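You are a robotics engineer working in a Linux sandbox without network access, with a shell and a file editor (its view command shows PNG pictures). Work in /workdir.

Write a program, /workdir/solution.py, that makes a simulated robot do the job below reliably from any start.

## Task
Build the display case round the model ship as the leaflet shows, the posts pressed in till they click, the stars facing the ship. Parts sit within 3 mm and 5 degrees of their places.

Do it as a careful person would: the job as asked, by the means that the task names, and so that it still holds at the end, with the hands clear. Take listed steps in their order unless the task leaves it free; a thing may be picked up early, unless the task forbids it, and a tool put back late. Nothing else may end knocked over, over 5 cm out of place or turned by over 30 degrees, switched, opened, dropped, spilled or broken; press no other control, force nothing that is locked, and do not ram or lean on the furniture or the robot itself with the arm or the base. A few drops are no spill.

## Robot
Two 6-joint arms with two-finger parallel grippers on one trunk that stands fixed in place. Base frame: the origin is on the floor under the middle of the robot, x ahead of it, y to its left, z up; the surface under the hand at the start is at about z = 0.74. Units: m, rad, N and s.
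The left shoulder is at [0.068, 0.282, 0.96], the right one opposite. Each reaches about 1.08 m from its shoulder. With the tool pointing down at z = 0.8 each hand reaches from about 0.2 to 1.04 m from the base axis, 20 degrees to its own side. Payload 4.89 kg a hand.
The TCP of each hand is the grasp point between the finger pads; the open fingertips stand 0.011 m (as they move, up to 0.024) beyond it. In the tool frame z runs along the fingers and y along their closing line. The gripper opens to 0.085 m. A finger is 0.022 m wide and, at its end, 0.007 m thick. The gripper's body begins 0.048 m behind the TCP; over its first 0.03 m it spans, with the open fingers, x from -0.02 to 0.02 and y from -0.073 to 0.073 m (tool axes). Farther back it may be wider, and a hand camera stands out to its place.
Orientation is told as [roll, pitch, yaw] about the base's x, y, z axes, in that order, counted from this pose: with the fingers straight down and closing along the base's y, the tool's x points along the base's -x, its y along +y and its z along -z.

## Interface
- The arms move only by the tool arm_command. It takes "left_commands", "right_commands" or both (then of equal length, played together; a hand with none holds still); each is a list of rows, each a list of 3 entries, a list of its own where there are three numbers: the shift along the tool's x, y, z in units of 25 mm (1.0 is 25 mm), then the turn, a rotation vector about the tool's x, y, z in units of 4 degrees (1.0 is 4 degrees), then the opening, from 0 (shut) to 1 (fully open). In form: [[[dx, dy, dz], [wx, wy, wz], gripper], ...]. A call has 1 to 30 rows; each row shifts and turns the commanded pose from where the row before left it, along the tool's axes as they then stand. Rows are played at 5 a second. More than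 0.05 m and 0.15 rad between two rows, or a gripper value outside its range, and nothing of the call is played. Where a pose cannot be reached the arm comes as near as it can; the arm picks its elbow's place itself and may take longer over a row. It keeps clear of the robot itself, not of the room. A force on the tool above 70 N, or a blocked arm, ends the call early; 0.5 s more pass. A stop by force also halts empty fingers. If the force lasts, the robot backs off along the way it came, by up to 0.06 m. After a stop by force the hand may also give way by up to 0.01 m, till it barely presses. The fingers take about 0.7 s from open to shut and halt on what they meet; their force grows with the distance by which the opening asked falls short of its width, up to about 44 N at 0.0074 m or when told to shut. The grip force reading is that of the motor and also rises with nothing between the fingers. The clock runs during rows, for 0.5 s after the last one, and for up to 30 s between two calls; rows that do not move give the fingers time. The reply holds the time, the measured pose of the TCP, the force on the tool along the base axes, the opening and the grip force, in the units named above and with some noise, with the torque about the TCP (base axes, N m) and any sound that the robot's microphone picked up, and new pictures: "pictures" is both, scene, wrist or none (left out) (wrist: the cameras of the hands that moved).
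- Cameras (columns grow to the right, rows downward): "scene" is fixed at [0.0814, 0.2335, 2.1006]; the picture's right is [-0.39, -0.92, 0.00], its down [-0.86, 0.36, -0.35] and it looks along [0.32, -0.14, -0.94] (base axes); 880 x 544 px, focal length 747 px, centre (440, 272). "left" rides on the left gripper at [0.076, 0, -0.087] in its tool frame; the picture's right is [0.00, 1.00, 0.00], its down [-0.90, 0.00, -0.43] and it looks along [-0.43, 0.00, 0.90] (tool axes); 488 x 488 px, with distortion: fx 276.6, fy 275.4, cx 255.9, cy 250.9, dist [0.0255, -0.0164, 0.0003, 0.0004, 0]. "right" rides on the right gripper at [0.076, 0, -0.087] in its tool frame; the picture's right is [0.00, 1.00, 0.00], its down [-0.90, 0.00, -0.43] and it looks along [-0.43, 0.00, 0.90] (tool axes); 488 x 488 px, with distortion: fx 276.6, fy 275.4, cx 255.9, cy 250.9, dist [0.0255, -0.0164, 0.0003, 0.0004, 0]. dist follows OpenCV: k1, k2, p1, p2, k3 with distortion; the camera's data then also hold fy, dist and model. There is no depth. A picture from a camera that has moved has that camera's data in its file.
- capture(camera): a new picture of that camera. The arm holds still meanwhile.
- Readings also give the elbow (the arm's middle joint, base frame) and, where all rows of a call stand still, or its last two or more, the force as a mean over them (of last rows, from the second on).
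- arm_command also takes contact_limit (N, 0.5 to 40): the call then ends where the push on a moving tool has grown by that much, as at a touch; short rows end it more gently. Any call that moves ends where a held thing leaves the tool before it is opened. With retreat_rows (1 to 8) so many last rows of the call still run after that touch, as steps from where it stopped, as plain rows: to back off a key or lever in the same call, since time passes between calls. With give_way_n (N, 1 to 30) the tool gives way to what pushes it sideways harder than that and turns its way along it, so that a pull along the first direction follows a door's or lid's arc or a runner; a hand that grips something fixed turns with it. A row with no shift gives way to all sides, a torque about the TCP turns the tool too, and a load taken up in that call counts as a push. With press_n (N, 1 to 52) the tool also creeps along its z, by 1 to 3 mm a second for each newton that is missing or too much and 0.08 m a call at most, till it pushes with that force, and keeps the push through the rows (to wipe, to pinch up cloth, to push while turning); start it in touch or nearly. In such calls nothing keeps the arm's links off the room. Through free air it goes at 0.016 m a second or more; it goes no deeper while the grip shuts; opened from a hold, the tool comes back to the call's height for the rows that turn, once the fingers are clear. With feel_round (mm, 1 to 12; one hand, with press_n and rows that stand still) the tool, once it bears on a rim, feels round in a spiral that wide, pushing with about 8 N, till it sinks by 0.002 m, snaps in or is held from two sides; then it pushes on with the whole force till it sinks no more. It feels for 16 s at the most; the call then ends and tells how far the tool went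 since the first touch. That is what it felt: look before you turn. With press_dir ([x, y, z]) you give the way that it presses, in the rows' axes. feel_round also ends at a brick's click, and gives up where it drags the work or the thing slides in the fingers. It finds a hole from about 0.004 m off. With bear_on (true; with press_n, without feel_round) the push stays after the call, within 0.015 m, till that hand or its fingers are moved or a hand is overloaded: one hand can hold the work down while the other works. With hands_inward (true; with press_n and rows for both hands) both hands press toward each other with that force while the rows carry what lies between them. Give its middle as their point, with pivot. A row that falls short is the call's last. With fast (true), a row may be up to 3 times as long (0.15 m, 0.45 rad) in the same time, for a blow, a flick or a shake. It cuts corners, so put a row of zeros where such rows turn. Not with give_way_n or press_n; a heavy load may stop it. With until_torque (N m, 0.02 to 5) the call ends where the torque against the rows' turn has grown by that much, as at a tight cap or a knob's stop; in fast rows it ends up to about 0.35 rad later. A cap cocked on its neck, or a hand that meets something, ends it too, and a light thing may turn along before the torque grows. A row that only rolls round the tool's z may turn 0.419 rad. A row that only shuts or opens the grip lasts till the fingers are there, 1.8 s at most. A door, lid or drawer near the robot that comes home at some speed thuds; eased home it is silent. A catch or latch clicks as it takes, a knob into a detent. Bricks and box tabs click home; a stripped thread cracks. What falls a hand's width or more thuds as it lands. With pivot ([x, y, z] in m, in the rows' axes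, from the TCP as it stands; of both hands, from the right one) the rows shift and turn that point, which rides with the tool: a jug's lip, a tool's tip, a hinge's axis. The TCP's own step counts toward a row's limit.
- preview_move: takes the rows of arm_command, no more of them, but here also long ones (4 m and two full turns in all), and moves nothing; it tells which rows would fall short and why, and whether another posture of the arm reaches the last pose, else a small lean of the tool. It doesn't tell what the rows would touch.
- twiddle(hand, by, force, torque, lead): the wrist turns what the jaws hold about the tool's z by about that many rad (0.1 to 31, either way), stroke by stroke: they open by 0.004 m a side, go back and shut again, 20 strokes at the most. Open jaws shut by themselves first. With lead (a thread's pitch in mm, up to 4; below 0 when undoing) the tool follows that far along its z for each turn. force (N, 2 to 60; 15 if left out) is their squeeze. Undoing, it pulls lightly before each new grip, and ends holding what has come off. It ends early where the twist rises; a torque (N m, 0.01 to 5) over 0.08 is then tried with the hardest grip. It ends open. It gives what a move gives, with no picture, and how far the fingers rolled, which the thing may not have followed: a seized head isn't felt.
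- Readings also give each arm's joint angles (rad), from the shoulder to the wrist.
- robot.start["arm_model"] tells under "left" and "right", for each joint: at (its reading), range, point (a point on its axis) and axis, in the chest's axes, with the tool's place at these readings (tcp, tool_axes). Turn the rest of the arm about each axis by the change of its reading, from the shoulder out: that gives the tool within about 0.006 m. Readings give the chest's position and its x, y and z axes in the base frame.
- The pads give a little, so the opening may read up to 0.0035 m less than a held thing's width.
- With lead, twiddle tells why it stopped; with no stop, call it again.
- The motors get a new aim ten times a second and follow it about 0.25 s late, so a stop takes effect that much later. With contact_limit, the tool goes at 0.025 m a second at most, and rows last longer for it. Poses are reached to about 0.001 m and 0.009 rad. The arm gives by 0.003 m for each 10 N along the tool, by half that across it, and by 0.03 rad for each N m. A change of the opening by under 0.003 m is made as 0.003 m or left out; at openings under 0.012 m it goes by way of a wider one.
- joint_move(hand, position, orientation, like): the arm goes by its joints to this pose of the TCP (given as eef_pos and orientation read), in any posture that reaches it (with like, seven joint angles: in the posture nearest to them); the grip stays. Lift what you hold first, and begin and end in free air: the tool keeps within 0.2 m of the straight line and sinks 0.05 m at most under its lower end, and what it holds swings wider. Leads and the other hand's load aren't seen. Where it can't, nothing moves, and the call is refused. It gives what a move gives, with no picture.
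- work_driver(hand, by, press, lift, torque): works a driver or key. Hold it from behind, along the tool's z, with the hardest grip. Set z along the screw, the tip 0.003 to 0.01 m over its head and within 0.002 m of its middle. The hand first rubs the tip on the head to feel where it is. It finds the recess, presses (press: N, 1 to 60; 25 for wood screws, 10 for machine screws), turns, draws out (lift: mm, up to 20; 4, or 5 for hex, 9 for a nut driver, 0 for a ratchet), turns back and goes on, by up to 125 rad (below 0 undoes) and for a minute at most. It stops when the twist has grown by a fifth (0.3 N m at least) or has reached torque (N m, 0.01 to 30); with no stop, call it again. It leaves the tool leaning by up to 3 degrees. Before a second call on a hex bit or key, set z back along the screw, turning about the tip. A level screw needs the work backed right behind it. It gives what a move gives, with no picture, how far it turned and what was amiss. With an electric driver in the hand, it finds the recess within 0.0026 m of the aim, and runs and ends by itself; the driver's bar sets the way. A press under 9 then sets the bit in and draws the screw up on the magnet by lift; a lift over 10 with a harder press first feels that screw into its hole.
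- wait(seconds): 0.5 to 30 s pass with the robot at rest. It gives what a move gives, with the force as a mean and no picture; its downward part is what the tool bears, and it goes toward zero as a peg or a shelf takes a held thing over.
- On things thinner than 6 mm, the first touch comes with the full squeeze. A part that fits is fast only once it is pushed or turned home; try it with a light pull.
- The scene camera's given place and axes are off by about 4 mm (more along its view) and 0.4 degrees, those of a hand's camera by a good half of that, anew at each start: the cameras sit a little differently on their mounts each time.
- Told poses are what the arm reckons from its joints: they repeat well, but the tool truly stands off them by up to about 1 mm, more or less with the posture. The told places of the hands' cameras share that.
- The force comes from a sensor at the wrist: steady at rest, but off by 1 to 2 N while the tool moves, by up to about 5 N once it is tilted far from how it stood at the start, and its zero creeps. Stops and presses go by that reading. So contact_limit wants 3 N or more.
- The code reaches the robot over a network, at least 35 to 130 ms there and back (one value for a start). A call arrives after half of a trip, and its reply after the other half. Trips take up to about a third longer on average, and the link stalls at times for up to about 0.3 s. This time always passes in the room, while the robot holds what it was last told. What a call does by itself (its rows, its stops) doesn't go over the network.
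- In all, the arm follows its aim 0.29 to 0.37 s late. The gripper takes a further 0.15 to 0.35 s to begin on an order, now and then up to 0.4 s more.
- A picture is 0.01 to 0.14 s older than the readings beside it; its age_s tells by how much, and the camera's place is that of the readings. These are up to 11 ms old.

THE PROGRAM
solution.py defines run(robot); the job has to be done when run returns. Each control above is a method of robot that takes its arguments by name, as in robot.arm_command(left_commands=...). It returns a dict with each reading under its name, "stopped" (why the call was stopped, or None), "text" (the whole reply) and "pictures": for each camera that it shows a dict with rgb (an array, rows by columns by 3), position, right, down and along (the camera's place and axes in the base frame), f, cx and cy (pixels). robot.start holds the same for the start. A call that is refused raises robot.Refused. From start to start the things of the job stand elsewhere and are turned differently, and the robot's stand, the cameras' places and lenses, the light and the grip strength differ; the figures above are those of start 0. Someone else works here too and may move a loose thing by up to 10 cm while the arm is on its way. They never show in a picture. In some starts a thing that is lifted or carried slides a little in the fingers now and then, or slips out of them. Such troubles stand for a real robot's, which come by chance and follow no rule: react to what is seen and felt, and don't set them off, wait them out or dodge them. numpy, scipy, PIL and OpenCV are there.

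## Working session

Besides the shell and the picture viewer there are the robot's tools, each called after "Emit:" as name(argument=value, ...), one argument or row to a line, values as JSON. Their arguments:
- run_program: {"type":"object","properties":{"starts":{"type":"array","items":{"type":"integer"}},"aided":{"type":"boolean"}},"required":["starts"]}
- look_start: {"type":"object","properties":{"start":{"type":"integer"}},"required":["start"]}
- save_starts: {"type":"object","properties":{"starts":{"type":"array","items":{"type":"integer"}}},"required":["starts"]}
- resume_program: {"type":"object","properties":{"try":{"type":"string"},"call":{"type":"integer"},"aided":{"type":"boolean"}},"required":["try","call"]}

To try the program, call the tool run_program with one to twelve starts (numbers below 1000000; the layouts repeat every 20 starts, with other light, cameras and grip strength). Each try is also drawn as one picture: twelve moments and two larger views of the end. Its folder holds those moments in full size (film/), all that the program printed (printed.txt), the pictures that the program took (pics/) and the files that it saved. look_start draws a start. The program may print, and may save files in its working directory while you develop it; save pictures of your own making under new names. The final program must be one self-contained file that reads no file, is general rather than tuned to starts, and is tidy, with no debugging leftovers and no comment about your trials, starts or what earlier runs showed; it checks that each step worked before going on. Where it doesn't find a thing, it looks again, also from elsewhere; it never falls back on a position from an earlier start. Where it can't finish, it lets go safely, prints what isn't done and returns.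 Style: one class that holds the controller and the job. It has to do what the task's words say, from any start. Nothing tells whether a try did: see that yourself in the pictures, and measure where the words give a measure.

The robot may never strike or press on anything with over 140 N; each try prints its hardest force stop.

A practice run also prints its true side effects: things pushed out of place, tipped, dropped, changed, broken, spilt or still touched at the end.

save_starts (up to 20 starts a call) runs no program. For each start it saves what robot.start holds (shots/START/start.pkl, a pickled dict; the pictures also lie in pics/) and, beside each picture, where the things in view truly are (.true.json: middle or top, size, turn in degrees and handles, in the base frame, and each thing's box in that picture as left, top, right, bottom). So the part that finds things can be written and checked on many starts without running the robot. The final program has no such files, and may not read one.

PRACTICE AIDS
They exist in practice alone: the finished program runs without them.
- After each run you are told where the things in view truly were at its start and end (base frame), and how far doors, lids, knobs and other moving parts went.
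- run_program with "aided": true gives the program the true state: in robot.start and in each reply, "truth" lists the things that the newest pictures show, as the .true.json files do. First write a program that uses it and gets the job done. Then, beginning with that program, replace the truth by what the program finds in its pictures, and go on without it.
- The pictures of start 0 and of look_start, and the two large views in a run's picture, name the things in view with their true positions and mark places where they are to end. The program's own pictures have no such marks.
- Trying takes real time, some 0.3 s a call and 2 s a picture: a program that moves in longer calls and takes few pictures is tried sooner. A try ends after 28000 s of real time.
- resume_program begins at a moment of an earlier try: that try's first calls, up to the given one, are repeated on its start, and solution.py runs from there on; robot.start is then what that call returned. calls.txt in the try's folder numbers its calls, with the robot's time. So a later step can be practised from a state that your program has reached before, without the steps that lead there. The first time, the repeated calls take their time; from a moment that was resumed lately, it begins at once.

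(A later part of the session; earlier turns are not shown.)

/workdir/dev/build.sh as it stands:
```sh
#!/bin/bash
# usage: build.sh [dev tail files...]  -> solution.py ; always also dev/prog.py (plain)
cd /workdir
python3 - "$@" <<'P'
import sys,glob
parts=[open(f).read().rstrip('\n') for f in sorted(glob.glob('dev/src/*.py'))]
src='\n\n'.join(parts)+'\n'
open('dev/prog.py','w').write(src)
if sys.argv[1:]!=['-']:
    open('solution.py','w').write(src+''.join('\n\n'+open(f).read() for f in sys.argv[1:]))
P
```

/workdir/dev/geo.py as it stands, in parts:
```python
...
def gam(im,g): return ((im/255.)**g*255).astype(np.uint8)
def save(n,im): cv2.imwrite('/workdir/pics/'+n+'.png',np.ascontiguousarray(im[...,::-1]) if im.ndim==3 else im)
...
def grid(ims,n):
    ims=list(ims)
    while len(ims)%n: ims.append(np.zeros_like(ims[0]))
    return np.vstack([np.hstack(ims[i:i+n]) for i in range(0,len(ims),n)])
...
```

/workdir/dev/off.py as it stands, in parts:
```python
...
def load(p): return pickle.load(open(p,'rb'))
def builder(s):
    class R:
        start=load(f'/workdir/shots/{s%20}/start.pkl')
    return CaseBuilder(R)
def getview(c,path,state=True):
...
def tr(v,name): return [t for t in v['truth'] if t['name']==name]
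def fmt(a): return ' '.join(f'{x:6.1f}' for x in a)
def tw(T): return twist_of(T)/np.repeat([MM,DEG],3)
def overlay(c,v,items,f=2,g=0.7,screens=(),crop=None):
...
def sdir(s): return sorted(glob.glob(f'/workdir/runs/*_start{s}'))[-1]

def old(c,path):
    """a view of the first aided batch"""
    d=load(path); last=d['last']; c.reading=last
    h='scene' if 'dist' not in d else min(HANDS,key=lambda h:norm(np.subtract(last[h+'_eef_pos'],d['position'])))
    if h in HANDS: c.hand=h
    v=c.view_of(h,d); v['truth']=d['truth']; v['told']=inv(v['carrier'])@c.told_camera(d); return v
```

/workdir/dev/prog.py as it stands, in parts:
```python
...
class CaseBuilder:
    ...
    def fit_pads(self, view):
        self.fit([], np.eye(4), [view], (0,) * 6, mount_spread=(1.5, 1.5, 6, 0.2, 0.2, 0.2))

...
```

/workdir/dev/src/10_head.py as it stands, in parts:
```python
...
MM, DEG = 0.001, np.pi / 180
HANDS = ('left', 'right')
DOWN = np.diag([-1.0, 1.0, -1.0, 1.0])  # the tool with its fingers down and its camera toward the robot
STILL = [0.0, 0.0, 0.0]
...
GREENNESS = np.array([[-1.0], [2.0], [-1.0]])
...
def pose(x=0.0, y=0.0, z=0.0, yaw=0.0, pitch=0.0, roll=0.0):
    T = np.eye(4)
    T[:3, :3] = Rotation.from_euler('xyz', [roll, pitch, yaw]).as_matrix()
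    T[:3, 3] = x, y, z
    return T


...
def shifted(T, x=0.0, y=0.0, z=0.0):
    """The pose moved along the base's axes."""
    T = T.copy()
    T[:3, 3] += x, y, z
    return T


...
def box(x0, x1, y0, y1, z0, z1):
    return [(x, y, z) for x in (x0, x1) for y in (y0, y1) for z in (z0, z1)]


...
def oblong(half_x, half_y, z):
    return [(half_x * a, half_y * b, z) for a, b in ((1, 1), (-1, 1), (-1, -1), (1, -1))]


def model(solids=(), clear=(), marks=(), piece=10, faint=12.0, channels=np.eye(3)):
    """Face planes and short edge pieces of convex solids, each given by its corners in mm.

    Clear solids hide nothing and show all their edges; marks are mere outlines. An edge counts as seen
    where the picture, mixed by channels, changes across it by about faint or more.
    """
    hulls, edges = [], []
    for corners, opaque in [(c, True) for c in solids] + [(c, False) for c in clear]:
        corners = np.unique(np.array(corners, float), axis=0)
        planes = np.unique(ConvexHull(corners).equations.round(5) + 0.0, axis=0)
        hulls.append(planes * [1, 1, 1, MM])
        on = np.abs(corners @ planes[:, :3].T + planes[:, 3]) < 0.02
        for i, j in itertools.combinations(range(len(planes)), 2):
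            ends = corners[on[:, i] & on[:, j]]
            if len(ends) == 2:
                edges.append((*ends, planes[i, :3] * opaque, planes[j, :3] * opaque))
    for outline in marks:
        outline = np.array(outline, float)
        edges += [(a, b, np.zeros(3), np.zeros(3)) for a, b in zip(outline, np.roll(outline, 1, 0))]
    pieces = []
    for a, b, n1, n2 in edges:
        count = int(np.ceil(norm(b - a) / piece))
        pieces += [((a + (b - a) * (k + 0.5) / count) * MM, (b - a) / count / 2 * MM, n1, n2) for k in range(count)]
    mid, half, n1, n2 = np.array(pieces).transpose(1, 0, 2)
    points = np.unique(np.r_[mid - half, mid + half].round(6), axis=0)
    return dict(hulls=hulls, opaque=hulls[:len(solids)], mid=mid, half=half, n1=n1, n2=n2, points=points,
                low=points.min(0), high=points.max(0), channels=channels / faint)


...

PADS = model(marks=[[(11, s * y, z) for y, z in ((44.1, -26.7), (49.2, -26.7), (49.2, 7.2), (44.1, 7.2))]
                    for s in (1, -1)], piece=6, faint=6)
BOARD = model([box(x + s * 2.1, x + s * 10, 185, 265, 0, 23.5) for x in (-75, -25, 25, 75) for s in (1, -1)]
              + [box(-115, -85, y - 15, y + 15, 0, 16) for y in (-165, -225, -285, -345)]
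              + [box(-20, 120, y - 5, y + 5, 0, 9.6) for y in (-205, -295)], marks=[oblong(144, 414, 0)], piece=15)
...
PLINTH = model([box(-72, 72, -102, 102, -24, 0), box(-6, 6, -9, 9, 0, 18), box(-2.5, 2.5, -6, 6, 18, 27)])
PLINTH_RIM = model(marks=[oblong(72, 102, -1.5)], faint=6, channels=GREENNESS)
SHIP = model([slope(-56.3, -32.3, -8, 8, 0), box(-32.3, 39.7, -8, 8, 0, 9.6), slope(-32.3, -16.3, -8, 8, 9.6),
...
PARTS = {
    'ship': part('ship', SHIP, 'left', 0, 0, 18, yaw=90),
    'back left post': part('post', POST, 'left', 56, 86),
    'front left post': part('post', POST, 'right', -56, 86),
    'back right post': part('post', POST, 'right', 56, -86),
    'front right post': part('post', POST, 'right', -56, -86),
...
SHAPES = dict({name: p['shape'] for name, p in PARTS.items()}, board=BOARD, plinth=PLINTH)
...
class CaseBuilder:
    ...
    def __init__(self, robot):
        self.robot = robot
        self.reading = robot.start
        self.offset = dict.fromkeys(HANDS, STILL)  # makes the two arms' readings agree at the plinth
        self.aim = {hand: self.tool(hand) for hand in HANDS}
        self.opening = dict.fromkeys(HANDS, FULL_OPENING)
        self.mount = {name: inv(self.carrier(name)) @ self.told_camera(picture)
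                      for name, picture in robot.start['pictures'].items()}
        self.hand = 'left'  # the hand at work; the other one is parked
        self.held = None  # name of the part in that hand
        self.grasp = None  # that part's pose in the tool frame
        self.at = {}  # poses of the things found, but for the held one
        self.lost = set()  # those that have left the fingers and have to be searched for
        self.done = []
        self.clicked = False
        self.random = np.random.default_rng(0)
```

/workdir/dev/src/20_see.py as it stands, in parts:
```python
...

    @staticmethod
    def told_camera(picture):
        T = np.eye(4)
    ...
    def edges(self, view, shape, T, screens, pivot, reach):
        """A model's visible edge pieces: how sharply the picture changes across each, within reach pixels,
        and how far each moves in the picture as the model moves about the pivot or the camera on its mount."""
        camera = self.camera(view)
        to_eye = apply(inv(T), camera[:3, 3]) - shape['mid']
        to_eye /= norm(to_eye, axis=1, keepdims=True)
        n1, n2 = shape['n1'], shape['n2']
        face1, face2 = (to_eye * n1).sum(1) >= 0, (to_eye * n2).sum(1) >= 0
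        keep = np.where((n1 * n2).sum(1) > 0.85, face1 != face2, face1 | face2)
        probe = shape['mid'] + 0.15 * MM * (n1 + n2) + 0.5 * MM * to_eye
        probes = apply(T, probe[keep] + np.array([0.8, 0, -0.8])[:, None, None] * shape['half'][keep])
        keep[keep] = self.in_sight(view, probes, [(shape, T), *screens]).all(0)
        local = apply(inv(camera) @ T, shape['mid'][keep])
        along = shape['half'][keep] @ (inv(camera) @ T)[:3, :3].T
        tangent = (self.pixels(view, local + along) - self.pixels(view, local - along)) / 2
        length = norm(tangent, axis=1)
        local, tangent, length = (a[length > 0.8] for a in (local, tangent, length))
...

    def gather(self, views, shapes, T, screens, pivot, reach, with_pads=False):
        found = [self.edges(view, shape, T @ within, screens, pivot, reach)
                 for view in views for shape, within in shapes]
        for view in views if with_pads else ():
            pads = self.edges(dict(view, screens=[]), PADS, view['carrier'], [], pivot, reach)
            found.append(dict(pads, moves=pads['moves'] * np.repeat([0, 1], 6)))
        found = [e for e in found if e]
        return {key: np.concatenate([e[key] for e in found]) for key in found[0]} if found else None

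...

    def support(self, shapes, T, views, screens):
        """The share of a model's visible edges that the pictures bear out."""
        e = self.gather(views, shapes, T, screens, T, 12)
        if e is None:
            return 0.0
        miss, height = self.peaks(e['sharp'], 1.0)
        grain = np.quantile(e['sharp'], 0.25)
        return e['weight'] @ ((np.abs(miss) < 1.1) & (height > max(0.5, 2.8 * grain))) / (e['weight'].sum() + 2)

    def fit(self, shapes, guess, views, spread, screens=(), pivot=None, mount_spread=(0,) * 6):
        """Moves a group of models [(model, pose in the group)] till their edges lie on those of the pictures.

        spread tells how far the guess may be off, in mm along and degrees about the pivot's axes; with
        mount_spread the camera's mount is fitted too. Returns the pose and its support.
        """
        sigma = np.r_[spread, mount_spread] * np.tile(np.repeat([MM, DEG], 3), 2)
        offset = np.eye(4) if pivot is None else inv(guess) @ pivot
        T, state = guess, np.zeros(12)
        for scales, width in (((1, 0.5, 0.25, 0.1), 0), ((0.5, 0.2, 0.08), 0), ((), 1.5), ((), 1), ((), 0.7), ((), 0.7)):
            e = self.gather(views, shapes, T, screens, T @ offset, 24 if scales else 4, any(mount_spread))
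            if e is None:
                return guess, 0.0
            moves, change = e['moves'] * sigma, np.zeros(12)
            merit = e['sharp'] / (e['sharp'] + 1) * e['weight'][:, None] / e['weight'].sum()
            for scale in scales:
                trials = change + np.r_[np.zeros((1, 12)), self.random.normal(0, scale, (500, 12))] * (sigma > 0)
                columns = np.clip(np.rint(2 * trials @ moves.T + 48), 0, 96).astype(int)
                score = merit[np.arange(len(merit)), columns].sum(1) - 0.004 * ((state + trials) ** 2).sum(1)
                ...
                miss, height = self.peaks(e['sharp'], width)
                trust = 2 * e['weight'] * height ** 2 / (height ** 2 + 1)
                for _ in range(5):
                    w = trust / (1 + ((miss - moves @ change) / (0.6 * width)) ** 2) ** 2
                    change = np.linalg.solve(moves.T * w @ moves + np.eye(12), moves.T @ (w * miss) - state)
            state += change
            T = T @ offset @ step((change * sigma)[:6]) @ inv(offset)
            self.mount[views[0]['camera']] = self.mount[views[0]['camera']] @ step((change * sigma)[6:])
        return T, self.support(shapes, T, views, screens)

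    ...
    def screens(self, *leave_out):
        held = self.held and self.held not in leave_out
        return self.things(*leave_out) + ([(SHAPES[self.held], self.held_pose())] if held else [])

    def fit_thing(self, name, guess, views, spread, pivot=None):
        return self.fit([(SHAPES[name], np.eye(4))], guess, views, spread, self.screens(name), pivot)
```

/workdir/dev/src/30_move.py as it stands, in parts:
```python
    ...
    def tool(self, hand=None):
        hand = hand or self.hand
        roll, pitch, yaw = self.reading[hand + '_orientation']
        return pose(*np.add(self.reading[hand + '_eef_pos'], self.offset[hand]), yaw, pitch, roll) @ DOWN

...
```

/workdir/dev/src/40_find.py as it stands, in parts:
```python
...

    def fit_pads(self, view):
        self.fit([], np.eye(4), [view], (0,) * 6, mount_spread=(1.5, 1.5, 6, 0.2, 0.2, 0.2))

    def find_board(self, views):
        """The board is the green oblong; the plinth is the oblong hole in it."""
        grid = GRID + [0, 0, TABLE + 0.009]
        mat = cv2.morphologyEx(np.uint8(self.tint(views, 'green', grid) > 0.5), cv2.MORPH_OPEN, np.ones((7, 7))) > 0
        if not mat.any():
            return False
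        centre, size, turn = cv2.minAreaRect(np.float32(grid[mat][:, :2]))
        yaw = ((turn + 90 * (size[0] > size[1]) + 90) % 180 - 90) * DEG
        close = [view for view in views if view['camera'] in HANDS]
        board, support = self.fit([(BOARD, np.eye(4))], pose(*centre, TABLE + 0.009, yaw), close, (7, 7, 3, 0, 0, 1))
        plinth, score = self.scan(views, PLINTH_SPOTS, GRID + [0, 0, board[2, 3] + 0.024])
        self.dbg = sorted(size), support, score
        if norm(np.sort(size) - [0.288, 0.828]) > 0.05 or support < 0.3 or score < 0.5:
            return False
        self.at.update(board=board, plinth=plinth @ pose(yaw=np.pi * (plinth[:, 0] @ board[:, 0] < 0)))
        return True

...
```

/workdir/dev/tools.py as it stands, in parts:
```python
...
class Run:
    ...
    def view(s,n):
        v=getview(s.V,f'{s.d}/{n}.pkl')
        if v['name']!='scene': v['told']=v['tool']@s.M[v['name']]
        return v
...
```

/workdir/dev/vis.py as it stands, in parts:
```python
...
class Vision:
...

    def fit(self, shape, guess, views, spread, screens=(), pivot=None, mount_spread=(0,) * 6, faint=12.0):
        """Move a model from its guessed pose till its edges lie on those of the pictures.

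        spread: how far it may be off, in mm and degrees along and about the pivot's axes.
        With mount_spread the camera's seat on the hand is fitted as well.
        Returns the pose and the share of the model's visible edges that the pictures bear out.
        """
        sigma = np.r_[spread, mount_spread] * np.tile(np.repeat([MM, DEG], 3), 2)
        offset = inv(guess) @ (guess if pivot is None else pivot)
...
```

```bash
cd /workdir/dev; cat > t6.py <<'EOF'
from off import *
rng=np.random.default_rng(1)
RIM=[(PLINTH_RIM,np.eye(4))]
def calib(c,d,h,G):
    vs=[old(c,f'{d}/cal_{h}{i}.pkl') for i in range(4)]; c.mount[h]=vs[0]['told']; M0=c.mount[h]
    c.fit_pads(vs[0]); m1=tw(inv(M0)@c.mount[h])
    T,q1=c.fit(RIM,G,vs[:1],(10,10,3,0,0,3)); T1=T
    for sp,ms in (((2,2,2,0,0,1),(1,1,2,.3,.3,.3)),((1,1,1,.1,.1,.5),(1,1,2,.2,.2,.2))):
        T,q=c.fit(RIM,T,vs,sp,mount_spread=ms)
    return T1,T,q1,q,m1,tw(inv(M0)@c.mount[h])
if __name__=='__main__':
  for s in (1,2,7,9,14,16):
    d=f'/workdir/runs/008_start{s}'
    for h in HANDS:
        for rep in range(2):
            c=builder(s); t=tr(old(c,f'{d}/cal_{h}0.pkl'),'black plinth')[0]; T0=pose(*t['centre'][:2],0.773)
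            G=T0@pose(*rng.uniform(-1,1,3)*[.013,.013,.004],rng.uniform(-3,3)*DEG)
            T1,T,q1,q,m1,m2=calib(c,d,h,G)
            print(s,h[0],fmt(tw(inv(T0)@T1)[[0,1,2,5]]),'%.2f'%q1,'|',fmt(tw(inv(T0)@T)),'%.2f'%q,'|',fmt(m1[:3]),'|',fmt(m2))
EOF
python3 t6.py
```

```text
1 l    0.2    0.1    0.3    0.1 0.97 |    0.1    0.0    0.2    0.0   -0.1    0.1 0.99 |   -0.0    1.5    1.3 |    0.1    1.6    1.3    0.0   -0.1   -0.0
1 l    0.2    0.1    0.4    0.1 0.97 |    0.1    0.0    0.2    0.0   -0.1    0.1 0.99 |   -0.0    1.5    1.3 |    0.1    1.6    1.3    0.0   -0.1   -0.0
1 r    0.3   -1.2   -0.4   -0.0 0.97 |    0.5   -0.9   -0.3   -0.0    0.0    0.0 0.98 |   -2.5    0.9    0.4 |   -2.5    1.0    0.4    0.0   -0.0    0.1
1 r    0.3   -1.2   -0.5   -0.0 0.96 |    0.5   -0.9   -0.3   -0.0    0.0    0.0 0.98 |   -2.5    0.9    0.4 |   -2.5    1.0    0.4    0.0   -0.0    0.1
2 l   -0.6   -1.0   -1.8   -0.1 0.95 |   -0.0   -0.3   -1.5    0.0    0.0   -0.0 0.98 |   -2.3   -1.8    2.7 |   -2.8   -2.0    2.7   -0.1    0.2   -0.0
2 l   -0.6   -1.0   -1.8   -0.1 0.96 |   -0.0   -0.3   -1.5    0.0    0.0   -0.0 0.98 |   -2.3   -1.8    2.7 |   -2.8   -2.0    2.7   -0.1    0.2   -0.0
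2 r   -0.4   -1.2   -0.2   -0.2 0.97 |    0.1   -0.5    0.1   -0.0    0.0   -0.1 0.96 |   -1.4    0.4   -1.5 |   -1.8    0.1   -1.5   -0.2    0.3    0.2
2 r   -0.4   -1.2   -0.2   -0.2 0.97 |    0.1   -0.5    0.1   -0.0    0.0   -0.1 0.96 |   -1.4    0.4   -1.5 |   -1.8    0.1   -1.5   -0.2    0.3    0.2
7 l    0.1   -0.5   -0.4    0.0 0.97 |   -0.0    0.1   -0.3   -0.0    0.0    0.1 0.98 |   -1.5   -1.8   -2.1 |   -1.9   -1.8   -2.1    0.0    0.2    0.0
7 l    0.1   -0.5   -0.4    0.0 0.97 |   -0.0    0.1   -0.3   -0.0    0.0    0.1 0.98 |   -1.5   -1.8   -2.1 |   -1.9   -1.8   -2.1    0.0    0.2    0.0
7 r    0.9   -0.6   -0.5    0.0 0.93 |    0.0   -0.0   -0.2    0.0    0.0    0.1 0.99 |    1.9   -0.2  -12.6 |    1.8    0.1  -12.7    0.2    0.2    0.0
7 r    0.9   -0.6   -0.5    0.0 0.93 |    0.0   -0.0   -0.2    0.0    0.0    0.1 0.99 |    1.9   -0.2  -12.6 |    1.8    0.1  -12.7    0.2    0.2    0.0
9 l    0.6    0.8    0.1    0.2 0.97 |   -0.0   -0.4    0.2   -0.0   -0.0    0.0 0.99 |    2.1    1.9   -0.0 |    2.8    2.3   -0.2    0.2   -0.3   -0.0
9 l    0.6    0.8    0.0    0.2 0.97 |   -0.0   -0.4    0.2   -0.0   -0.0    0.0 0.99 |    2.1    1.9   -0.0 |    2.8    2.3   -0.2    0.2   -0.3   -0.0
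9 r   -0.5   -0.1   -0.5    0.1 0.97 |   -0.2    0.1   -0.1    0.0    0.0    0.1 0.99 |    0.6    2.1    5.5 |    0.6    2.1    5.4   -0.0   -0.0   -0.0
9 r   -0.5   -0.1   -0.5    0.1 0.97 |   -0.2    0.1   -0.1    0.0    0.0    0.1 0.99 |    0.6    2.1    5.5 |    0.6    2.1    5.4   -0.0   -0.0   -0.0
14 l   -0.3   -0.7   -1.0    0.0 0.93 |    0.0   -0.3   -0.4   -0.0    0.0   -0.0 0.98 |    1.1    0.4   -1.6 |    1.0    0.2   -1.7   -0.1    0.1    0.1
14 l   -0.3   -0.7   -1.0    0.0 0.93 |    0.0   -0.3   -0.4   -0.0    0.0   -0.0 0.98 |    1.1    0.4   -1.6 |    1.0    0.2   -1.7   -0.1    0.1    0.1
14 r    0.8    0.8    0.2   -0.2 0.96 |   -0.0    0.6   -0.3    0.0    0.0    0.2 0.99 |    0.9   -1.7    3.8 |    0.5   -1.6    4.1    0.3    0.1   -0.4
14 r    0.8    0.8    0.3   -0.2 0.96 |   -0.0    0.6   -0.3    0.0    0.0    0.2 0.99 |    0.9   -1.7    3.8 |    0.5   -1.6    4.1    0.3    0.1   -0.4
16 l   -0.4   -0.8   -5.3   -0.1 0.97 |   -0.0   -0.6   -5.3   -0.0   -0.0   -0.0 0.98 |   -1.5    0.1    6.4 |   -1.6   -0.1    6.5   -0.1   -0.0   -0.0
16 l   -0.4   -0.8   -5.3   -0.1 0.97 |   -0.0   -0.6   -5.3   -0.0   -0.0   -0.0 0.98 |   -1.5    0.1    6.4 |   -1.6   -0.1    6.5   -0.1   -0.0   -0.0
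16 r   -0.2   -0.3   -0.5    0.1 0.97 |   -0.2   -0.1   -0.3    0.0   -0.0    0.1 0.99 |    1.6    0.1    3.8 |    1.7    0.2    3.7    0.0    0.1    0.2
16 r   -0.2   -0.3   -0.5    0.1 0.97 |   -0.2   -0.1   -0.3    0.0   -0.0    0.1 0.99 |    1.6    0.1    3.8 |    1.7    0.2    3.7    0.0    0.1    0.2
```

```bash
cd /workdir/dev; python3 - <<'EOF'
from t6 import *
ims=[]
for s,dz in ((16,5.3),(2,1.5)):
    d=f'/workdir/runs/008_start{s}'; c=builder(s); h='left'
    t=tr(old(c,f'{d}/cal_{h}0.pkl'),'black plinth')[0]; T0=pose(*t['centre'][:2],0.773)
    calib(c,d,h,T0); v=old(c,f'{d}/cal_left0.pkl'); v['screens']=[]
    for k in (0,1):
        if k: c.mount[h]=pose(z=-dz*MM)@c.mount[h]
        im=overlay(c,v,[(PADS,v['carrier'])],f=3,g=0.55); ims.append(np.hstack([im[180:680,150:450],im[180:680,940:1240]])); print(c.support([(PADS,np.eye(4))],v['carrier'],[v],[]))
save('a',grid(ims,2))
EOF
```

```text
0.7666666666666667
0.9333333333333333
0.9333333333333333
0.8
```

View /workdir/pics/a.png

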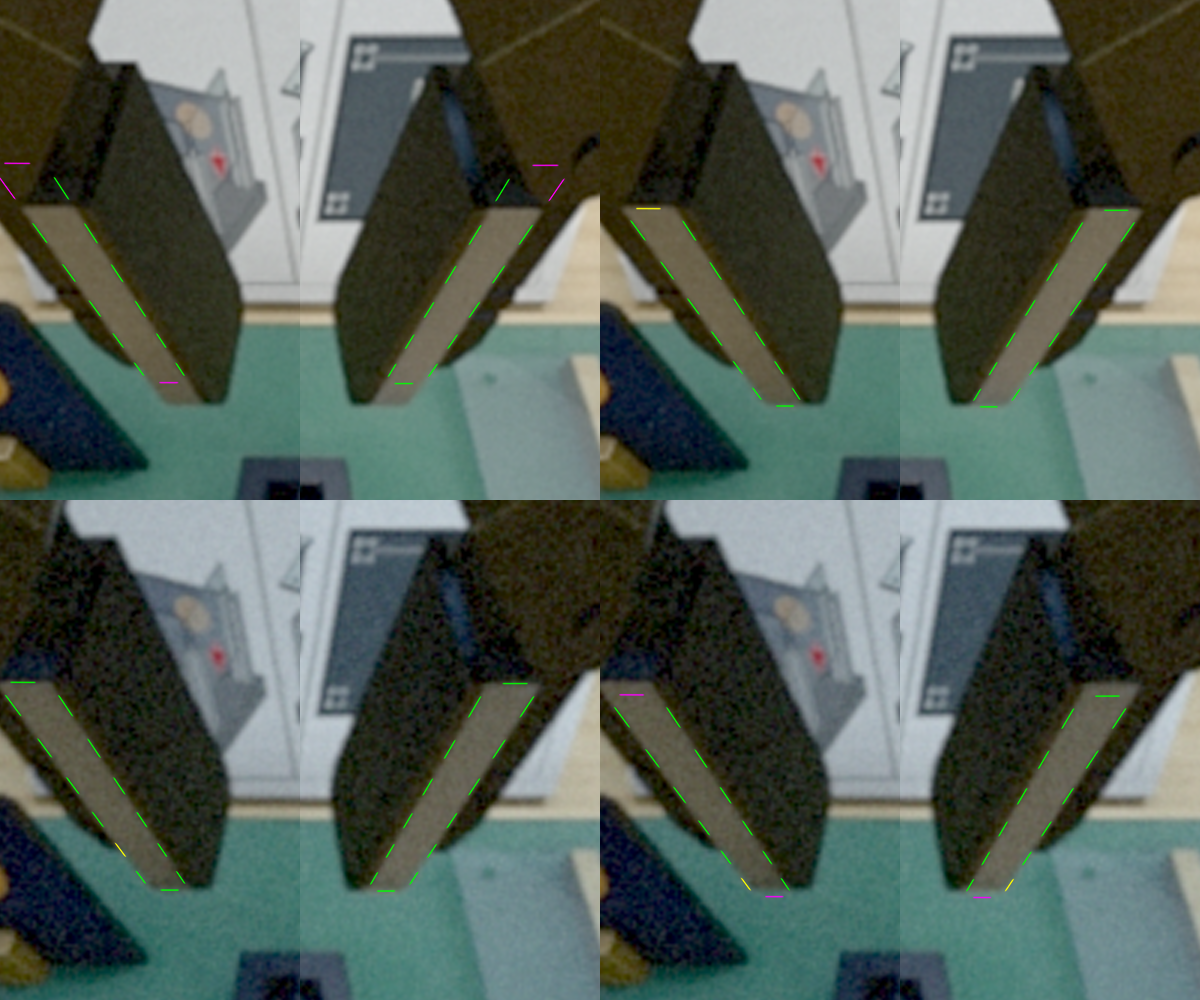

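```bash
cd /workdir/dev; python3 - <<'EOF'
p='src/10_head.py'; s=open(p).read()
a=s.index('PADS = model('); b=s.index('BOARD = model(')
s=s[:a]+'''PADS = model(marks=[[(11, s * y, z) for y, z in corners] for s in (1, -1) for corners in (
    ((44.1, -26.7), (49.2, -26.7), (49.2, 7.2), (44.1, 7.2)), ((44.1, -26.7), (49.2, -26.7)), ((44.1, 7.2), (49.2, 7.2)))],
    piece=6, faint=6)  # the pale sides of the open finger pads; their ends count threefold
'''+s[b:]
open(p,'w').write(s)
p='src/40_find.py'; s=open(p).read()
a=s.index('    def fit_pads'); b=s.index('    def find_board')
s=s[:a]+'''    def fit_pads(self, view):
        """Corrects the place of a hand's camera, which is least sure along the fingers."""
        hand, told, tries = view['camera'], self.mount[view['camera']], []
        for z in np.linspace(-12, 12, 7) * MM:
            self.mount[hand] = pose(z=z) @ told
            self.fit([], np.eye(4), [view], (0,) * 6, mount_spread=(2, 2, 2.5, 0.1, 0.1, 0.1))
            tries.append((self.support([(PADS, np.eye(4))], view['carrier'], [dict(view, screens=[])], []), self.mount[hand]))
        self.dbg = [t[0] for t in tries]
        self.mount[hand] = max(tries, key=lambda t: t[0])[1]

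'''+s[b:]
open(p,'w').write(s)
EOF
./build.sh -; python3 t6.py | awk 'NR%2'; python3 - <<'EOF'
from off import *
for s in range(20,40):
    c=builder(s); d=sdir(s); vs=[getview(c,f'{d}/v00{k}.pkl') for k in (2,3)]; M=dict(c.mount); o=[]
    for v in vs: c.fit_pads(v); o.append(fmt(tw(inv(M[v['camera']])@c.mount[v['camera']])[:3])+' '+' '.join('%2d'%(x*100) for x in c.dbg))
    print(s,' | '.join(o))
EOF
```

```text
1 l    0.1    0.2    0.3    0.1 0.97 |    0.1    0.0    0.2    0.0   -0.1    0.1 0.99 |   -0.0    1.6    1.3 |    0.1    1.6    1.3    0.0   -0.1   -0.0
1 r    0.2   -1.1   -0.4    0.0 0.96 |    0.5   -0.9   -0.3   -0.0    0.0    0.0 0.98 |   -2.6    0.9    0.4 |   -2.6    1.0    0.4    0.0   -0.0    0.1
2 l   -0.4   -0.9   -1.8   -0.1 0.95 |   -0.0   -0.3   -1.5    0.0    0.0    0.0 0.98 |   -2.4   -1.9    2.7 |   -2.9   -2.0    2.7   -0.1    0.2   -0.1
2 r   -0.6   -1.3   -0.2   -0.1 0.97 |    0.1   -0.5    0.1   -0.0    0.0   -0.1 0.96 |   -1.4    0.5   -1.6 |   -1.8    0.1   -1.5   -0.2    0.3    0.1
7 l    0.1   -0.4   -0.3    0.0 0.97 |   -0.0    0.1   -0.3   -0.0    0.0    0.1 0.98 |   -1.6   -1.8   -2.1 |   -1.9   -1.8   -2.1    0.0    0.2    0.0
7 r    4.6   -3.4   -5.2   -0.0 0.93 |    3.2   -2.5   -5.3    0.0    0.0   -0.1 0.68 |   -0.4    1.1   -6.8 |   -0.6    1.4   -6.7    0.4    0.2    0.2
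9 l    0.4    0.7    0.1    0.2 0.97 |   -0.0   -0.4    0.2   -0.0   -0.0    0.0 0.99 |    2.2    2.0   -0.1 |    2.9    2.3   -0.2    0.2   -0.3    0.0
9 r   -0.6   -0.1   -0.5    0.1 0.97 |   -0.2    0.1   -0.1    0.0    0.0    0.1 0.99 |    0.6    2.2    5.4 |    0.6    2.1    5.4   -0.0   -0.0   -0.0
14 l   -0.4   -0.8   -1.0    0.0 0.93 |    0.0   -0.3   -0.4   -0.0    0.0   -0.0 0.98 |    1.2    0.4   -1.7 |    1.1    0.2   -1.7   -0.1    0.1    0.1
14 r    1.0    0.7    0.3   -0.2 0.96 |   -0.0    0.6   -0.3    0.0    0.0    0.2 0.99 |    1.0   -1.8    3.9 |    0.4   -1.6    4.1    0.3    0.1   -0.4
16 l   -0.4   -0.8   -0.4   -0.0 0.97 |   -0.0   -0.6   -0.2    0.0   -0.0   -0.0 0.98 |   -1.6    2.3    1.9 |   -1.7    2.1    1.9   -0.1   -0.0   -0.0
16 r   -0.2   -0.5   -0.5    0.1 0.97 |   -0.2   -0.1   -0.3    0.0   -0.0    0.0 0.99 |    1.7    0.1    3.8 |    1.8    0.2    3.7    0.0    0.1    0.2
20   -0.3    2.9    1.2 71 71 94 94 78 60 47 |    0.1    2.1    2.4 60 60 94 94 94 63 44
21    0.7   -0.1    1.1 60 60 94 94 94 94 63 |    3.3    2.7   -4.4 60 92 92 71 73 68 55
22   -0.2    0.5   -0.7 60 63 94 94 94 60 42 |   -4.5   -0.6    3.8 57 68 57 94 73 94 65
23   -1.4   -0.0   -0.5 63 63 94 94 94 63 42 |   -2.7    2.1   -1.5 63 92 92 92 57 68 68
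24    2.8   -0.2   -0.4 65 68 63 94 94 60 57 |    1.0    0.6   -0.5 71 76 94 94 94 55 50
25   -1.8    0.9   -3.9 73 71 92 92 68 68 42 |   -0.3    0.1    1.8 50 68 86 86 78 78 52
26   -0.4   -0.8   -3.4 68 68 86 86 86 52 71 |   -0.3    0.8   -1.1 76 52 94 94 94 52 57
27    1.6    1.0    1.8 57 73 94 94 94 68 63 |   -0.1    1.2   -0.8 50 78 94 94 94 94 60
28   -1.3    2.2    2.1 44 65 94 94 94 57 44 |    0.7   -1.6    2.4 52 52 63 94 86 86 57
29   -4.1    0.9    2.4 60 71 68 94 52 68 44 |    2.1    0.2   -3.7 44 94 94 94 94 60 42
30   -1.3    1.9   -3.7 68 86 86 86 52 42 39 |   -0.5   -1.2    1.0 44 60 94 92 94 94 78
31   -2.4    1.5    0.9 50 68 94 94 94 60 60 |   -2.0   -0.6    1.1 52 68 78 86 86 86 60
32    0.8   -1.5   -0.3 60 60 94 94 94 57 42 |    0.4    1.0   -2.5 55 94 94 94 94 52 42
33   -1.2    3.0   -5.1 94 94 94 94 52 42 47 |    1.0    1.8   -1.2 55 94 94 94 65 65 52
34    0.5   -1.2    3.6 44 60 60 94 94 94 52 |   -2.9    1.8    2.4 50 52 50 86 86 60 55
35    0.2   -2.3    3.8 52 78 78 78 81 81 36 |    0.1    2.2   -4.5 60 86 86 86 57 65 39
36   -0.2    1.1    2.5 50 60 65 78 78 65 52 |    0.1   -1.8   -1.0 63 63 94 94 94 52 57
37   -0.2   -1.2    2.4 55 68 94 94 94 60 65 |    2.0    2.9   -0.3 63 65 65 89 78 42 42
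38    1.0    0.9    1.6 63 68 92 92 92 92 47 |    0.8   -2.7   -3.4 60 65 78 86 84 57 65
39    2.3   -1.8   -0.3 63 63 63 94 78 60 63 |   -0.3   -0.4    4.0 57 60 92 92 92 92 60
```

```bash
cd /workdir/dev; python3 - <<'EOF'
p='src/40_find.py'; s=open(p).read()
s=s.replace('''        """Corrects the place of a hand's camera, which is least sure along the fingers."""''','''        """Corrects the place of a hand's camera, which is least sure along its view, by the open finger pads."""''')
s=s.replace('''        for z in np.linspace(-12, 12, 7) * MM:
            self.mount[hand] = pose(z=z) @ told
''','''        for down, along in itertools.product((-3, 0, 3), (-15, -10, -5, 0, 5, 10, 15)):
            self.mount[hand] = told @ pose(y=down * MM, z=along * MM)
''')
s=s.replace("mount_spread=(2, 2, 2.5, 0.1, 0.1, 0.1)","mount_spread=(2.5, 2, 2.5, 0.1, 0.1, 0.1)")
open(p,'w').write(s)
EOF
./build.sh -; python3 t6.py | awk 'NR%2' | cut -c1-100; python3 - <<'EOF'
from off import *
for s in range(20,40):
    c=builder(s); d=sdir(s); vs=[getview(c,f'{d}/v00{k}.pkl') for k in (2,3)]; M=dict(c.mount); o=[]
    for v in vs: c.fit_pads(v); o.append(fmt(tw(inv(M[v['camera']])@c.mount[v['camera']])[:3])+' %d n=%d'%(max(c.dbg)*100,sum(np.array(c.dbg)>max(c.dbg)-0.01)))
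    print(s,' | '.join(o))
EOF
```

```text
1 l    0.1    0.2    0.3    0.1 0.97 |    0.1    0.0    0.2    0.0   -0.1    0.1 0.99 |   -0.0    1.
1 r    0.3   -1.1   -0.4    0.0 0.96 |    0.5   -0.9   -0.3   -0.0    0.0    0.0 0.98 |   -2.6    0.
2 l   -0.4   -0.9   -1.8   -0.1 0.95 |   -0.0   -0.3   -1.5    0.0    0.0    0.0 0.98 |   -2.4   -1.
2 r   -0.5   -1.3   -0.2   -0.1 0.97 |    0.1   -0.5    0.1   -0.0    0.0   -0.1 0.96 |   -1.4    0.
7 l    0.2   -0.4   -0.3    0.0 0.97 |   -0.0    0.1   -0.3   -0.0    0.0    0.1 0.99 |   -1.6   -1.
7 r    1.0   -0.8   -0.5   -0.0 0.93 |    0.0   -0.0   -0.2    0.0    0.0    0.0 0.99 |    2.1   -0.
9 l    0.4    0.7    0.1    0.2 0.97 |   -0.0   -0.4    0.2   -0.0   -0.0    0.0 0.99 |    2.2    2.
9 r   -0.6   -0.1   -0.5    0.1 0.97 |   -0.2    0.1   -0.1    0.0    0.0    0.1 0.99 |    0.6    2.
14 l   -0.4   -0.8   -1.0    0.0 0.93 |    0.0   -0.3   -0.4   -0.0    0.0   -0.0 0.98 |    1.2    0
14 r    1.0    0.7    0.3   -0.2 0.96 |   -0.0    0.6   -0.3    0.0    0.0    0.2 0.99 |    1.0   -1
16 l   -0.3   -0.8   -0.4   -0.0 0.97 |   -0.0   -0.6   -0.2    0.0   -0.0   -0.0 0.98 |   -1.6    2
16 r   -0.2   -0.5   -0.5    0.1 0.97 |   -0.2   -0.1   -0.3    0.0   -0.0    0.0 0.99 |    1.7    0
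20   -0.3    2.9    1.2 94 n=5 |    0.1    2.0    2.4 94 n=8
21    0.7   -0.2    1.1 94 n=6 |    3.3    2.7   -4.4 92 n=6
22   -0.2    0.3   -0.4 94 n=5 |   -4.6   -0.7    3.8 94 n=4
23   -1.4   -0.0   -0.6 94 n=8 |   -2.7    2.1   -1.4 92 n=4
24    2.8   -0.2   -0.4 94 n=5 |    1.0    0.5   -0.5 94 n=8
25   -1.8    0.8   -3.9 92 n=4 |   -0.3    0.1    1.8 86 n=5
26   -0.4   -0.9   -3.4 86 n=5 |   -0.3    0.8   -1.1 94 n=6
27    1.6    1.0    1.8 94 n=6 |   -0.1    1.1   -0.7 94 n=6
28   -1.3    2.1    2.1 94 n=6 |    0.7   -1.6    2.4 86 n=5
29   -4.1    0.9    2.4 94 n=2 |    2.1    0.1   -3.7 94 n=6
30   -1.3    1.6   -3.2 86 n=5 |   -0.5   -1.2    1.1 94 n=4
31   -2.4    1.4    1.0 94 n=7 |   -2.0   -0.9    1.7 86 n=5
32    0.8   -1.6   -0.3 94 n=9 |    0.4    0.9   -2.4 94 n=8
33   -1.2    3.0   -5.0 94 n=4 |    1.0    1.7   -1.2 94 n=9
34    0.5   -1.2    3.6 94 n=6 |   -2.9    1.8    2.5 86 n=5
35    0.2    0.9   -3.0 84 n=2 |    0.1    2.1   -4.4 86 n=8
36   -0.2    0.8    3.0 84 n=1 |    0.1   -1.8   -1.0 94 n=4
37   -0.2   -1.2    2.4 94 n=9 |    2.1    2.9   -0.3 89 n=7
38    1.0    0.9    1.6 92 n=7 |    0.8   -2.8   -3.3 86 n=2
39    2.3   -1.8   -0.3 94 n=4 |   -0.3   -0.4    4.1 92 n=5
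```

```bash
cd /workdir/dev; python3 - <<'EOF'
p='src/10_head.py'; s=open(p).read()
a=s.index('PADS = model('); b=s.index('BOARD = model(')
s=s[:a]+s[b:]
s=s.replace("def model(solids=(), clear=(), marks=(), piece=10, faint=12.0, channels=np.eye(3)):","def model(solids=(), clear=(), marks=(), piece=10, faint=12.0, channels=np.eye(3), crease=0.85):")
s=s.replace('''    where the picture, mixed by channels, changes across it by about faint or more.
''','''    where the picture, mixed by channels, changes across it by about faint or more. Where the cosine between
    two faces is over crease, their edge shows only on the silhouette.
''')
s=s.replace("channels=channels / faint)","channels=channels / faint, crease=crease)")
s=s.replace("PLINTH_RIM = model(marks=[oblong(72, 102, -1.5)], faint=6, channels=GREENNESS)","PLINTH_OUTLINE = model([box(-72, 72, -102, 102, -24, -1.5)], faint=6, channels=GREENNESS, crease=-1)")
s=s.replace("self.offset = dict.fromkeys(HANDS, STILL)  # makes the two arms' readings agree at the plinth","self.level = dict.fromkeys(HANDS, 0.0)  # added to each arm's told height, so that both agree at the plinth")
open(p,'w').write(s)
p='src/20_see.py'; s=open(p).read()
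s=s.replace("keep = np.where((n1 * n2).sum(1) > 0.85, face1 != face2, face1 | face2)","keep = np.where((n1 * n2).sum(1) > shape['crease'], face1 != face2, face1 | face2)")
a=s.index('    def gather('); b=s.index('    @staticmethod\n    def peaks')
s=s[:a]+'''    def gather(self, views, shape, T, screens, pivot, reach):
        found = [e for e in (self.edges(view, shape, T, screens, pivot, reach) for view in views) if e]
        return {key: np.concatenate([e[key] for e in found]) for key in found[0]} if found else None

'''+s[b:]
s=s.replace("def support(self, shapes, T, views, screens):","def support(self, shape, T, views, screens):").replace("self.gather(views, shapes, T, screens, T, 12)","self.gather(views, shape, T, screens, T, 12)")
s=s.replace("def fit(self, shapes, guess,","def fit(self, shape, guess,").replace("Moves a group of models [(model, pose in the group)] till their edges lie on those of the pictures.","Moves a model till its edges lie on those of the pictures.")
s=s.replace("self.gather(views, shapes, T, screens, T @ offset, 24 if scales else 4, any(mount_spread))","self.gather(views, shape, T, screens, T @ offset, 24 if scales else 4)").replace("return T, self.support(shapes, T, views, screens)","return T, self.support(shape, T, views, screens)")
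s=s.replace("return self.fit([(SHAPES[name], np.eye(4))], guess,","return self.fit(SHAPES[name], guess,")
open(p,'w').write(s)
p='src/30_move.py'; s=open(p).read()
s=s.replace("return pose(*np.add(self.reading[hand + '_eef_pos'], self.offset[hand]), yaw, pitch, roll) @ DOWN","return shifted(pose(*self.reading[hand + '_eef_pos'], yaw, pitch, roll) @ DOWN, z=self.level[hand])")
open(p,'w').write(s)
p='src/40_find.py'; s=open(p).read()
a=s.index('    def fit_pads'); b=s.index('    def find_board')
s=s[:a]+s[b:]
s=s.replace("self.fit([(BOARD, np.eye(4))],","self.fit(BOARD,")
open(p,'w').write(s)
EOF
./build.sh -; cat > t6.py <<'EOF'
from off import *
rng=np.random.default_rng(1)
def calib(c,d,h,G):
    vs=[old(c,f'{d}/cal_{h}{i}.pkl') for i in range(4)]; c.mount[h]=vs[0]['told']; M0=c.mount[h]
    T,q1=c.fit(PLINTH_OUTLINE,G,vs[:1],(9,9,0,0,0,3),mount_spread=(0,0,7,0,0,0)); T1=T
    for sp,ms in (((3,3,0,0,0,.7),(3,3,3,.3,.3,.3)),((1,1,0,0,0,.5),(1,1,1,.2,.2,.2))):
        T,q=c.fit(PLINTH_OUTLINE,T,vs,sp,mount_spread=ms)
    return T1,T,q1,q,vs,tw(inv(M0)@c.mount[h])
if __name__=='__main__':
  for s in (1,2,7,9,14,16):
    d=f'/workdir/runs/008_start{s}'
    for h in HANDS:
        R=[]
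        for rep in range(6):
            c=builder(s); t=tr(old(c,f'{d}/cal_{h}0.pkl'),'black plinth')[0]; T0=pose(*t['centre'][:2],0.773)
            G=T0@pose(*rng.uniform(-1,1,3)*[.013,.013,0],rng.uniform(-3,3)*DEG)
            T1,T,q1,q,vs,m2=calib(c,d,h,G); R.append(tw(inv(T0)@T))
        B0=T0@pose(.005,0,-.024); B,qb=c.fit(BOARD,B0@pose(*rng.normal(0,2,2)*MM,0,.3*DEG),vs,(3,3,0,0,0,.5),[(PLINTH,T)])
        print(s,h[0],fmt(tw(inv(T0)@T1)[[0,1,5]]),'%.2f'%q1,'|',fmt(R[-1][[0,1,5]]),'%.2f'%q,'rep %.2f'%np.ptp(R,axis=0).max(),'|',fmt(m2),'|',fmt(tw(inv(B0)@B)[[0,1,5]]),'%.2f'%qb)
EOF
python3 t6.py
```

```text
1 l   -1.4    0.3    0.1 0.97 |    0.1    0.1    0.1 0.99 rep 0.00 |   -0.4    1.2    1.4   -0.0    0.0    0.0 |    0.2    0.0    0.0 0.82
1 r   -0.7    1.5    0.1 0.97 |    0.6   -0.9    0.1 0.99 rep 0.00 |   -2.9    0.5    0.0   -0.1    0.1    0.1 |    0.8   -1.0    0.0 0.78
2 l    1.1    1.6   -0.0 0.97 |   -0.1   -0.2   -0.1 0.93 rep 0.01 |   -2.5   -2.0    1.5   -0.2    0.1    0.1 |    0.0   -0.7   -0.1 0.81
2 r   -1.1   -0.0   -0.1 0.97 |    0.1   -0.6   -0.1 0.92 rep 0.00 |   -1.2    0.1   -1.4   -0.2    0.1    0.1 |    0.2   -0.9   -0.1 0.81
7 l    2.3    1.1    0.1 0.97 |   -0.0    0.1    0.0 0.91 rep 0.00 |   -1.8   -1.8   -2.3    0.0    0.1    0.1 |   -0.1   -0.0   -0.0 0.78
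7 r    1.3   -3.0    0.0 0.96 |    0.0   -0.0    0.0 0.90 rep 0.01 |    1.4   -0.2  -13.0    0.1    0.3    0.1 |    0.3   -0.1   -0.0 0.76
9 l   -1.6   -1.4    0.1 0.97 |   -0.2   -0.6    0.2 0.94 rep 0.00 |    3.2    1.2   -0.4   -0.0   -0.4   -0.2 |   -0.2   -1.2    0.2 0.84
9 r   -3.3   -0.7    0.1 0.97 |   -0.3    0.1    0.1 0.99 rep 0.00 |    0.3    1.6    5.3   -0.2    0.1    0.0 |   -0.2    0.1    0.1 0.81
14 l   -1.1   -2.2   -0.0 0.97 |   -0.0   -0.3   -0.0 0.91 rep 0.00 |    0.5   -0.1   -2.1   -0.2    0.2    0.1 |    0.0   -0.3   -0.0 0.81
14 r    3.3   -0.2   -0.2 0.97 |    0.0    0.6   -0.2 0.92 rep 0.00 |    0.0   -1.7    3.8    0.2    0.1    0.0 |    0.2    0.8   -0.3 0.81
16 l   -3.1    1.0   -0.0 0.97 |    0.0   -0.6   -0.0 0.98 rep 0.00 |   -1.9    1.8    1.7   -0.2    0.1    0.0 |    0.2   -0.7   -0.0 0.81
16 r   -0.4   -2.2    0.1 0.97 |   -0.1   -0.1    0.2 0.98 rep 0.00 |    1.8   -0.1    3.3   -0.1    0.1    0.0 |   -0.0   -0.5    0.2 0.81
```

```bash
cd /workdir/dev; cat > t7.py <<'EOF'
from t6 import *
import os
def setup(s):
    d=f'/workdir/runs/008_start{s}'; c=builder(s); P={}; V={}
    for h in HANDS:
        t=tr(old(c,f'{d}/cal_{h}0.pkl'),'black plinth')[0]; T0=pose(*t['centre'][:2],0.773)
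        _,P[h],_,_,V[h],_=calib(c,d,h,T0)
    c.at['board']=P['left']@pose(.005,0,-.024)
    return c,d,P,V,T0
if __name__=='__main__':
  for s in (1,2,9,14,16):
    c,d,P,V,T0=setup(s); print('start',s)
    seq=['ship_over']+[f'post_over{k}' for k in range(4)]+[f'panel_over{k}' for k in range(4)]+['cover_over']; out=[]
    for n,name in zip(seq,PARTS):
        v=old(c,f'{d}/{n}.pkl'); h=v['camera']; t=tr(v,'black plinth')[0]
        G=P[h]@inv(T0)@pose(*t['centre'][:2],0.773,(t['yaw']+90)*DEG)
        c.at['plinth']=G
        for m in c.done: c.at[m]=G@PARTS[m]['place']
        c.held=name; c.grasp=inv(PARTS[name]['grasp']); piv=G@PARTS[name]['place']; R=[]
        for rep in range(3):
            T,q=c.fit(PLINTH_OUTLINE,G@pose(*rng.normal(0,1,2)*MM,0,rng.normal(0,.5)*DEG),[v],(2,2,0,0,0,1),c.screens('plinth'),piv); R.append(tw(inv(piv)@T@PARTS[name]['place']))
        out.append(f'{n[:5]+n[-1]:7s}'+fmt(R[0][[0,1,5]])+' %.1f %.2f'%(np.ptp(R,axis=0).max(),q)); c.done.append(name)
    for k in range(0,10,4): print('  ',' | '.join(out[k:k+4]))
EOF
python3 t7.py
```

```text
start 1
   ship_r    0.0    0.0    0.1 0.0 0.96 | post_0    0.2   -0.3    0.1 0.0 0.96 | post_1   -0.8    0.1    0.0 7.3 0.84 | post_2   -0.8    0.5   -0.0 0.0 0.96
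   post_3    0.2    0.4    0.4 5.9 0.87 | panel0   -0.1   -0.7   -0.1 0.1 0.96 | panel1    0.3   -0.1    0.0 0.1 0.96 | panel2    0.4   -0.1    0.1 0.1 0.94
   panel3   -0.0    0.1   -0.1 0.1 0.95 | coverr    0.1   -0.2   -0.2 0.2 0.83
start 2
   ship_r    0.3   -0.1    0.0 0.0 0.96 | post_0    0.1    0.8    0.1 0.1 0.97 | post_1    6.1   -0.4    0.0 9.7 0.82 | post_2    0.1    0.7    0.1 0.1 0.96
   post_3   -4.3    0.2   -0.2 9.9 0.74 | panel0   -0.3    0.5    0.1 0.4 0.97 | panel1    0.2   -0.2   -0.1 0.1 0.95 | panel2    0.5    0.6    0.6 1.5 0.90
   panel3   -0.6    0.2    0.0 0.1 0.95 | coverr    0.3    0.5    0.2 0.0 0.87
start 9
   ship_r    0.9   -0.3   -0.0 0.0 0.96 | post_0    0.3    0.7   -0.1 0.1 0.93 | post_1   -0.3    0.3    0.1 6.9 0.71 | post_2   -0.1    0.3    0.0 0.0 0.96
   post_3    1.3    0.0    0.8 4.7 0.31 | panel0   -0.0    0.6   -0.0 0.2 0.96 | panel1    0.3    0.7   -0.1 0.0 0.96 | panel2    0.4   -0.3   -0.0 0.1 0.96
   panel3    0.2    1.2   -0.1 0.1 0.91 | coverr    0.3   -0.3   -0.1 0.2 0.84
start 14
   ship_r    0.4   -0.1    0.0 0.0 0.96 | post_0    0.1    0.1    0.1 0.0 0.96 | post_1   -3.5    0.4   -0.2 9.4 0.75 | post_2    0.3   -0.0   -0.1 0.0 0.96
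   post_3    7.0    0.4   -0.5 6.2 0.76 | panel0    0.8    0.3    0.2 0.2 0.95 | panel1    0.2   -1.0    0.1 0.1 0.94 | panel2    0.7   -0.3    0.1 0.2 0.90
   panel3   -0.0    0.4   -0.2 0.1 0.95 | coverr    0.4    0.2    0.1 0.1 0.89
start 16
   ship_r    0.2    0.1   -0.0 0.0 0.96 | post_0   -0.1    0.5   -0.1 0.0 0.96 | post_1   -0.5    0.7   -0.1 1.1 0.65 | post_2   -0.5    0.4   -0.1 0.1 0.96
   post_3    5.6    0.5   -0.2 5.4 0.34 | panel0    0.6   -0.2    0.0 0.2 0.97 | panel1   -0.4   -0.1    0.0 0.0 0.96 | panel2   -0.0   -0.0    0.2 0.0 0.96
   panel3   -0.0    0.3    0.0 0.0 0.91 | coverr   -0.0    0.4    0.1 0.0 0.85
```

```bash
cd /workdir/dev; python3 - <<'EOF'
from off import *
ims=[gam(load(f'/workdir/runs/008_start{s}/post_over{k}.pkl')['rgb'][::-1,::-1],0.55)[40:380,60:420] for k in (1,2) for s in (2,9,16)]
save('a',grid(ims,3))
EOF
```

```text
(no output)
```

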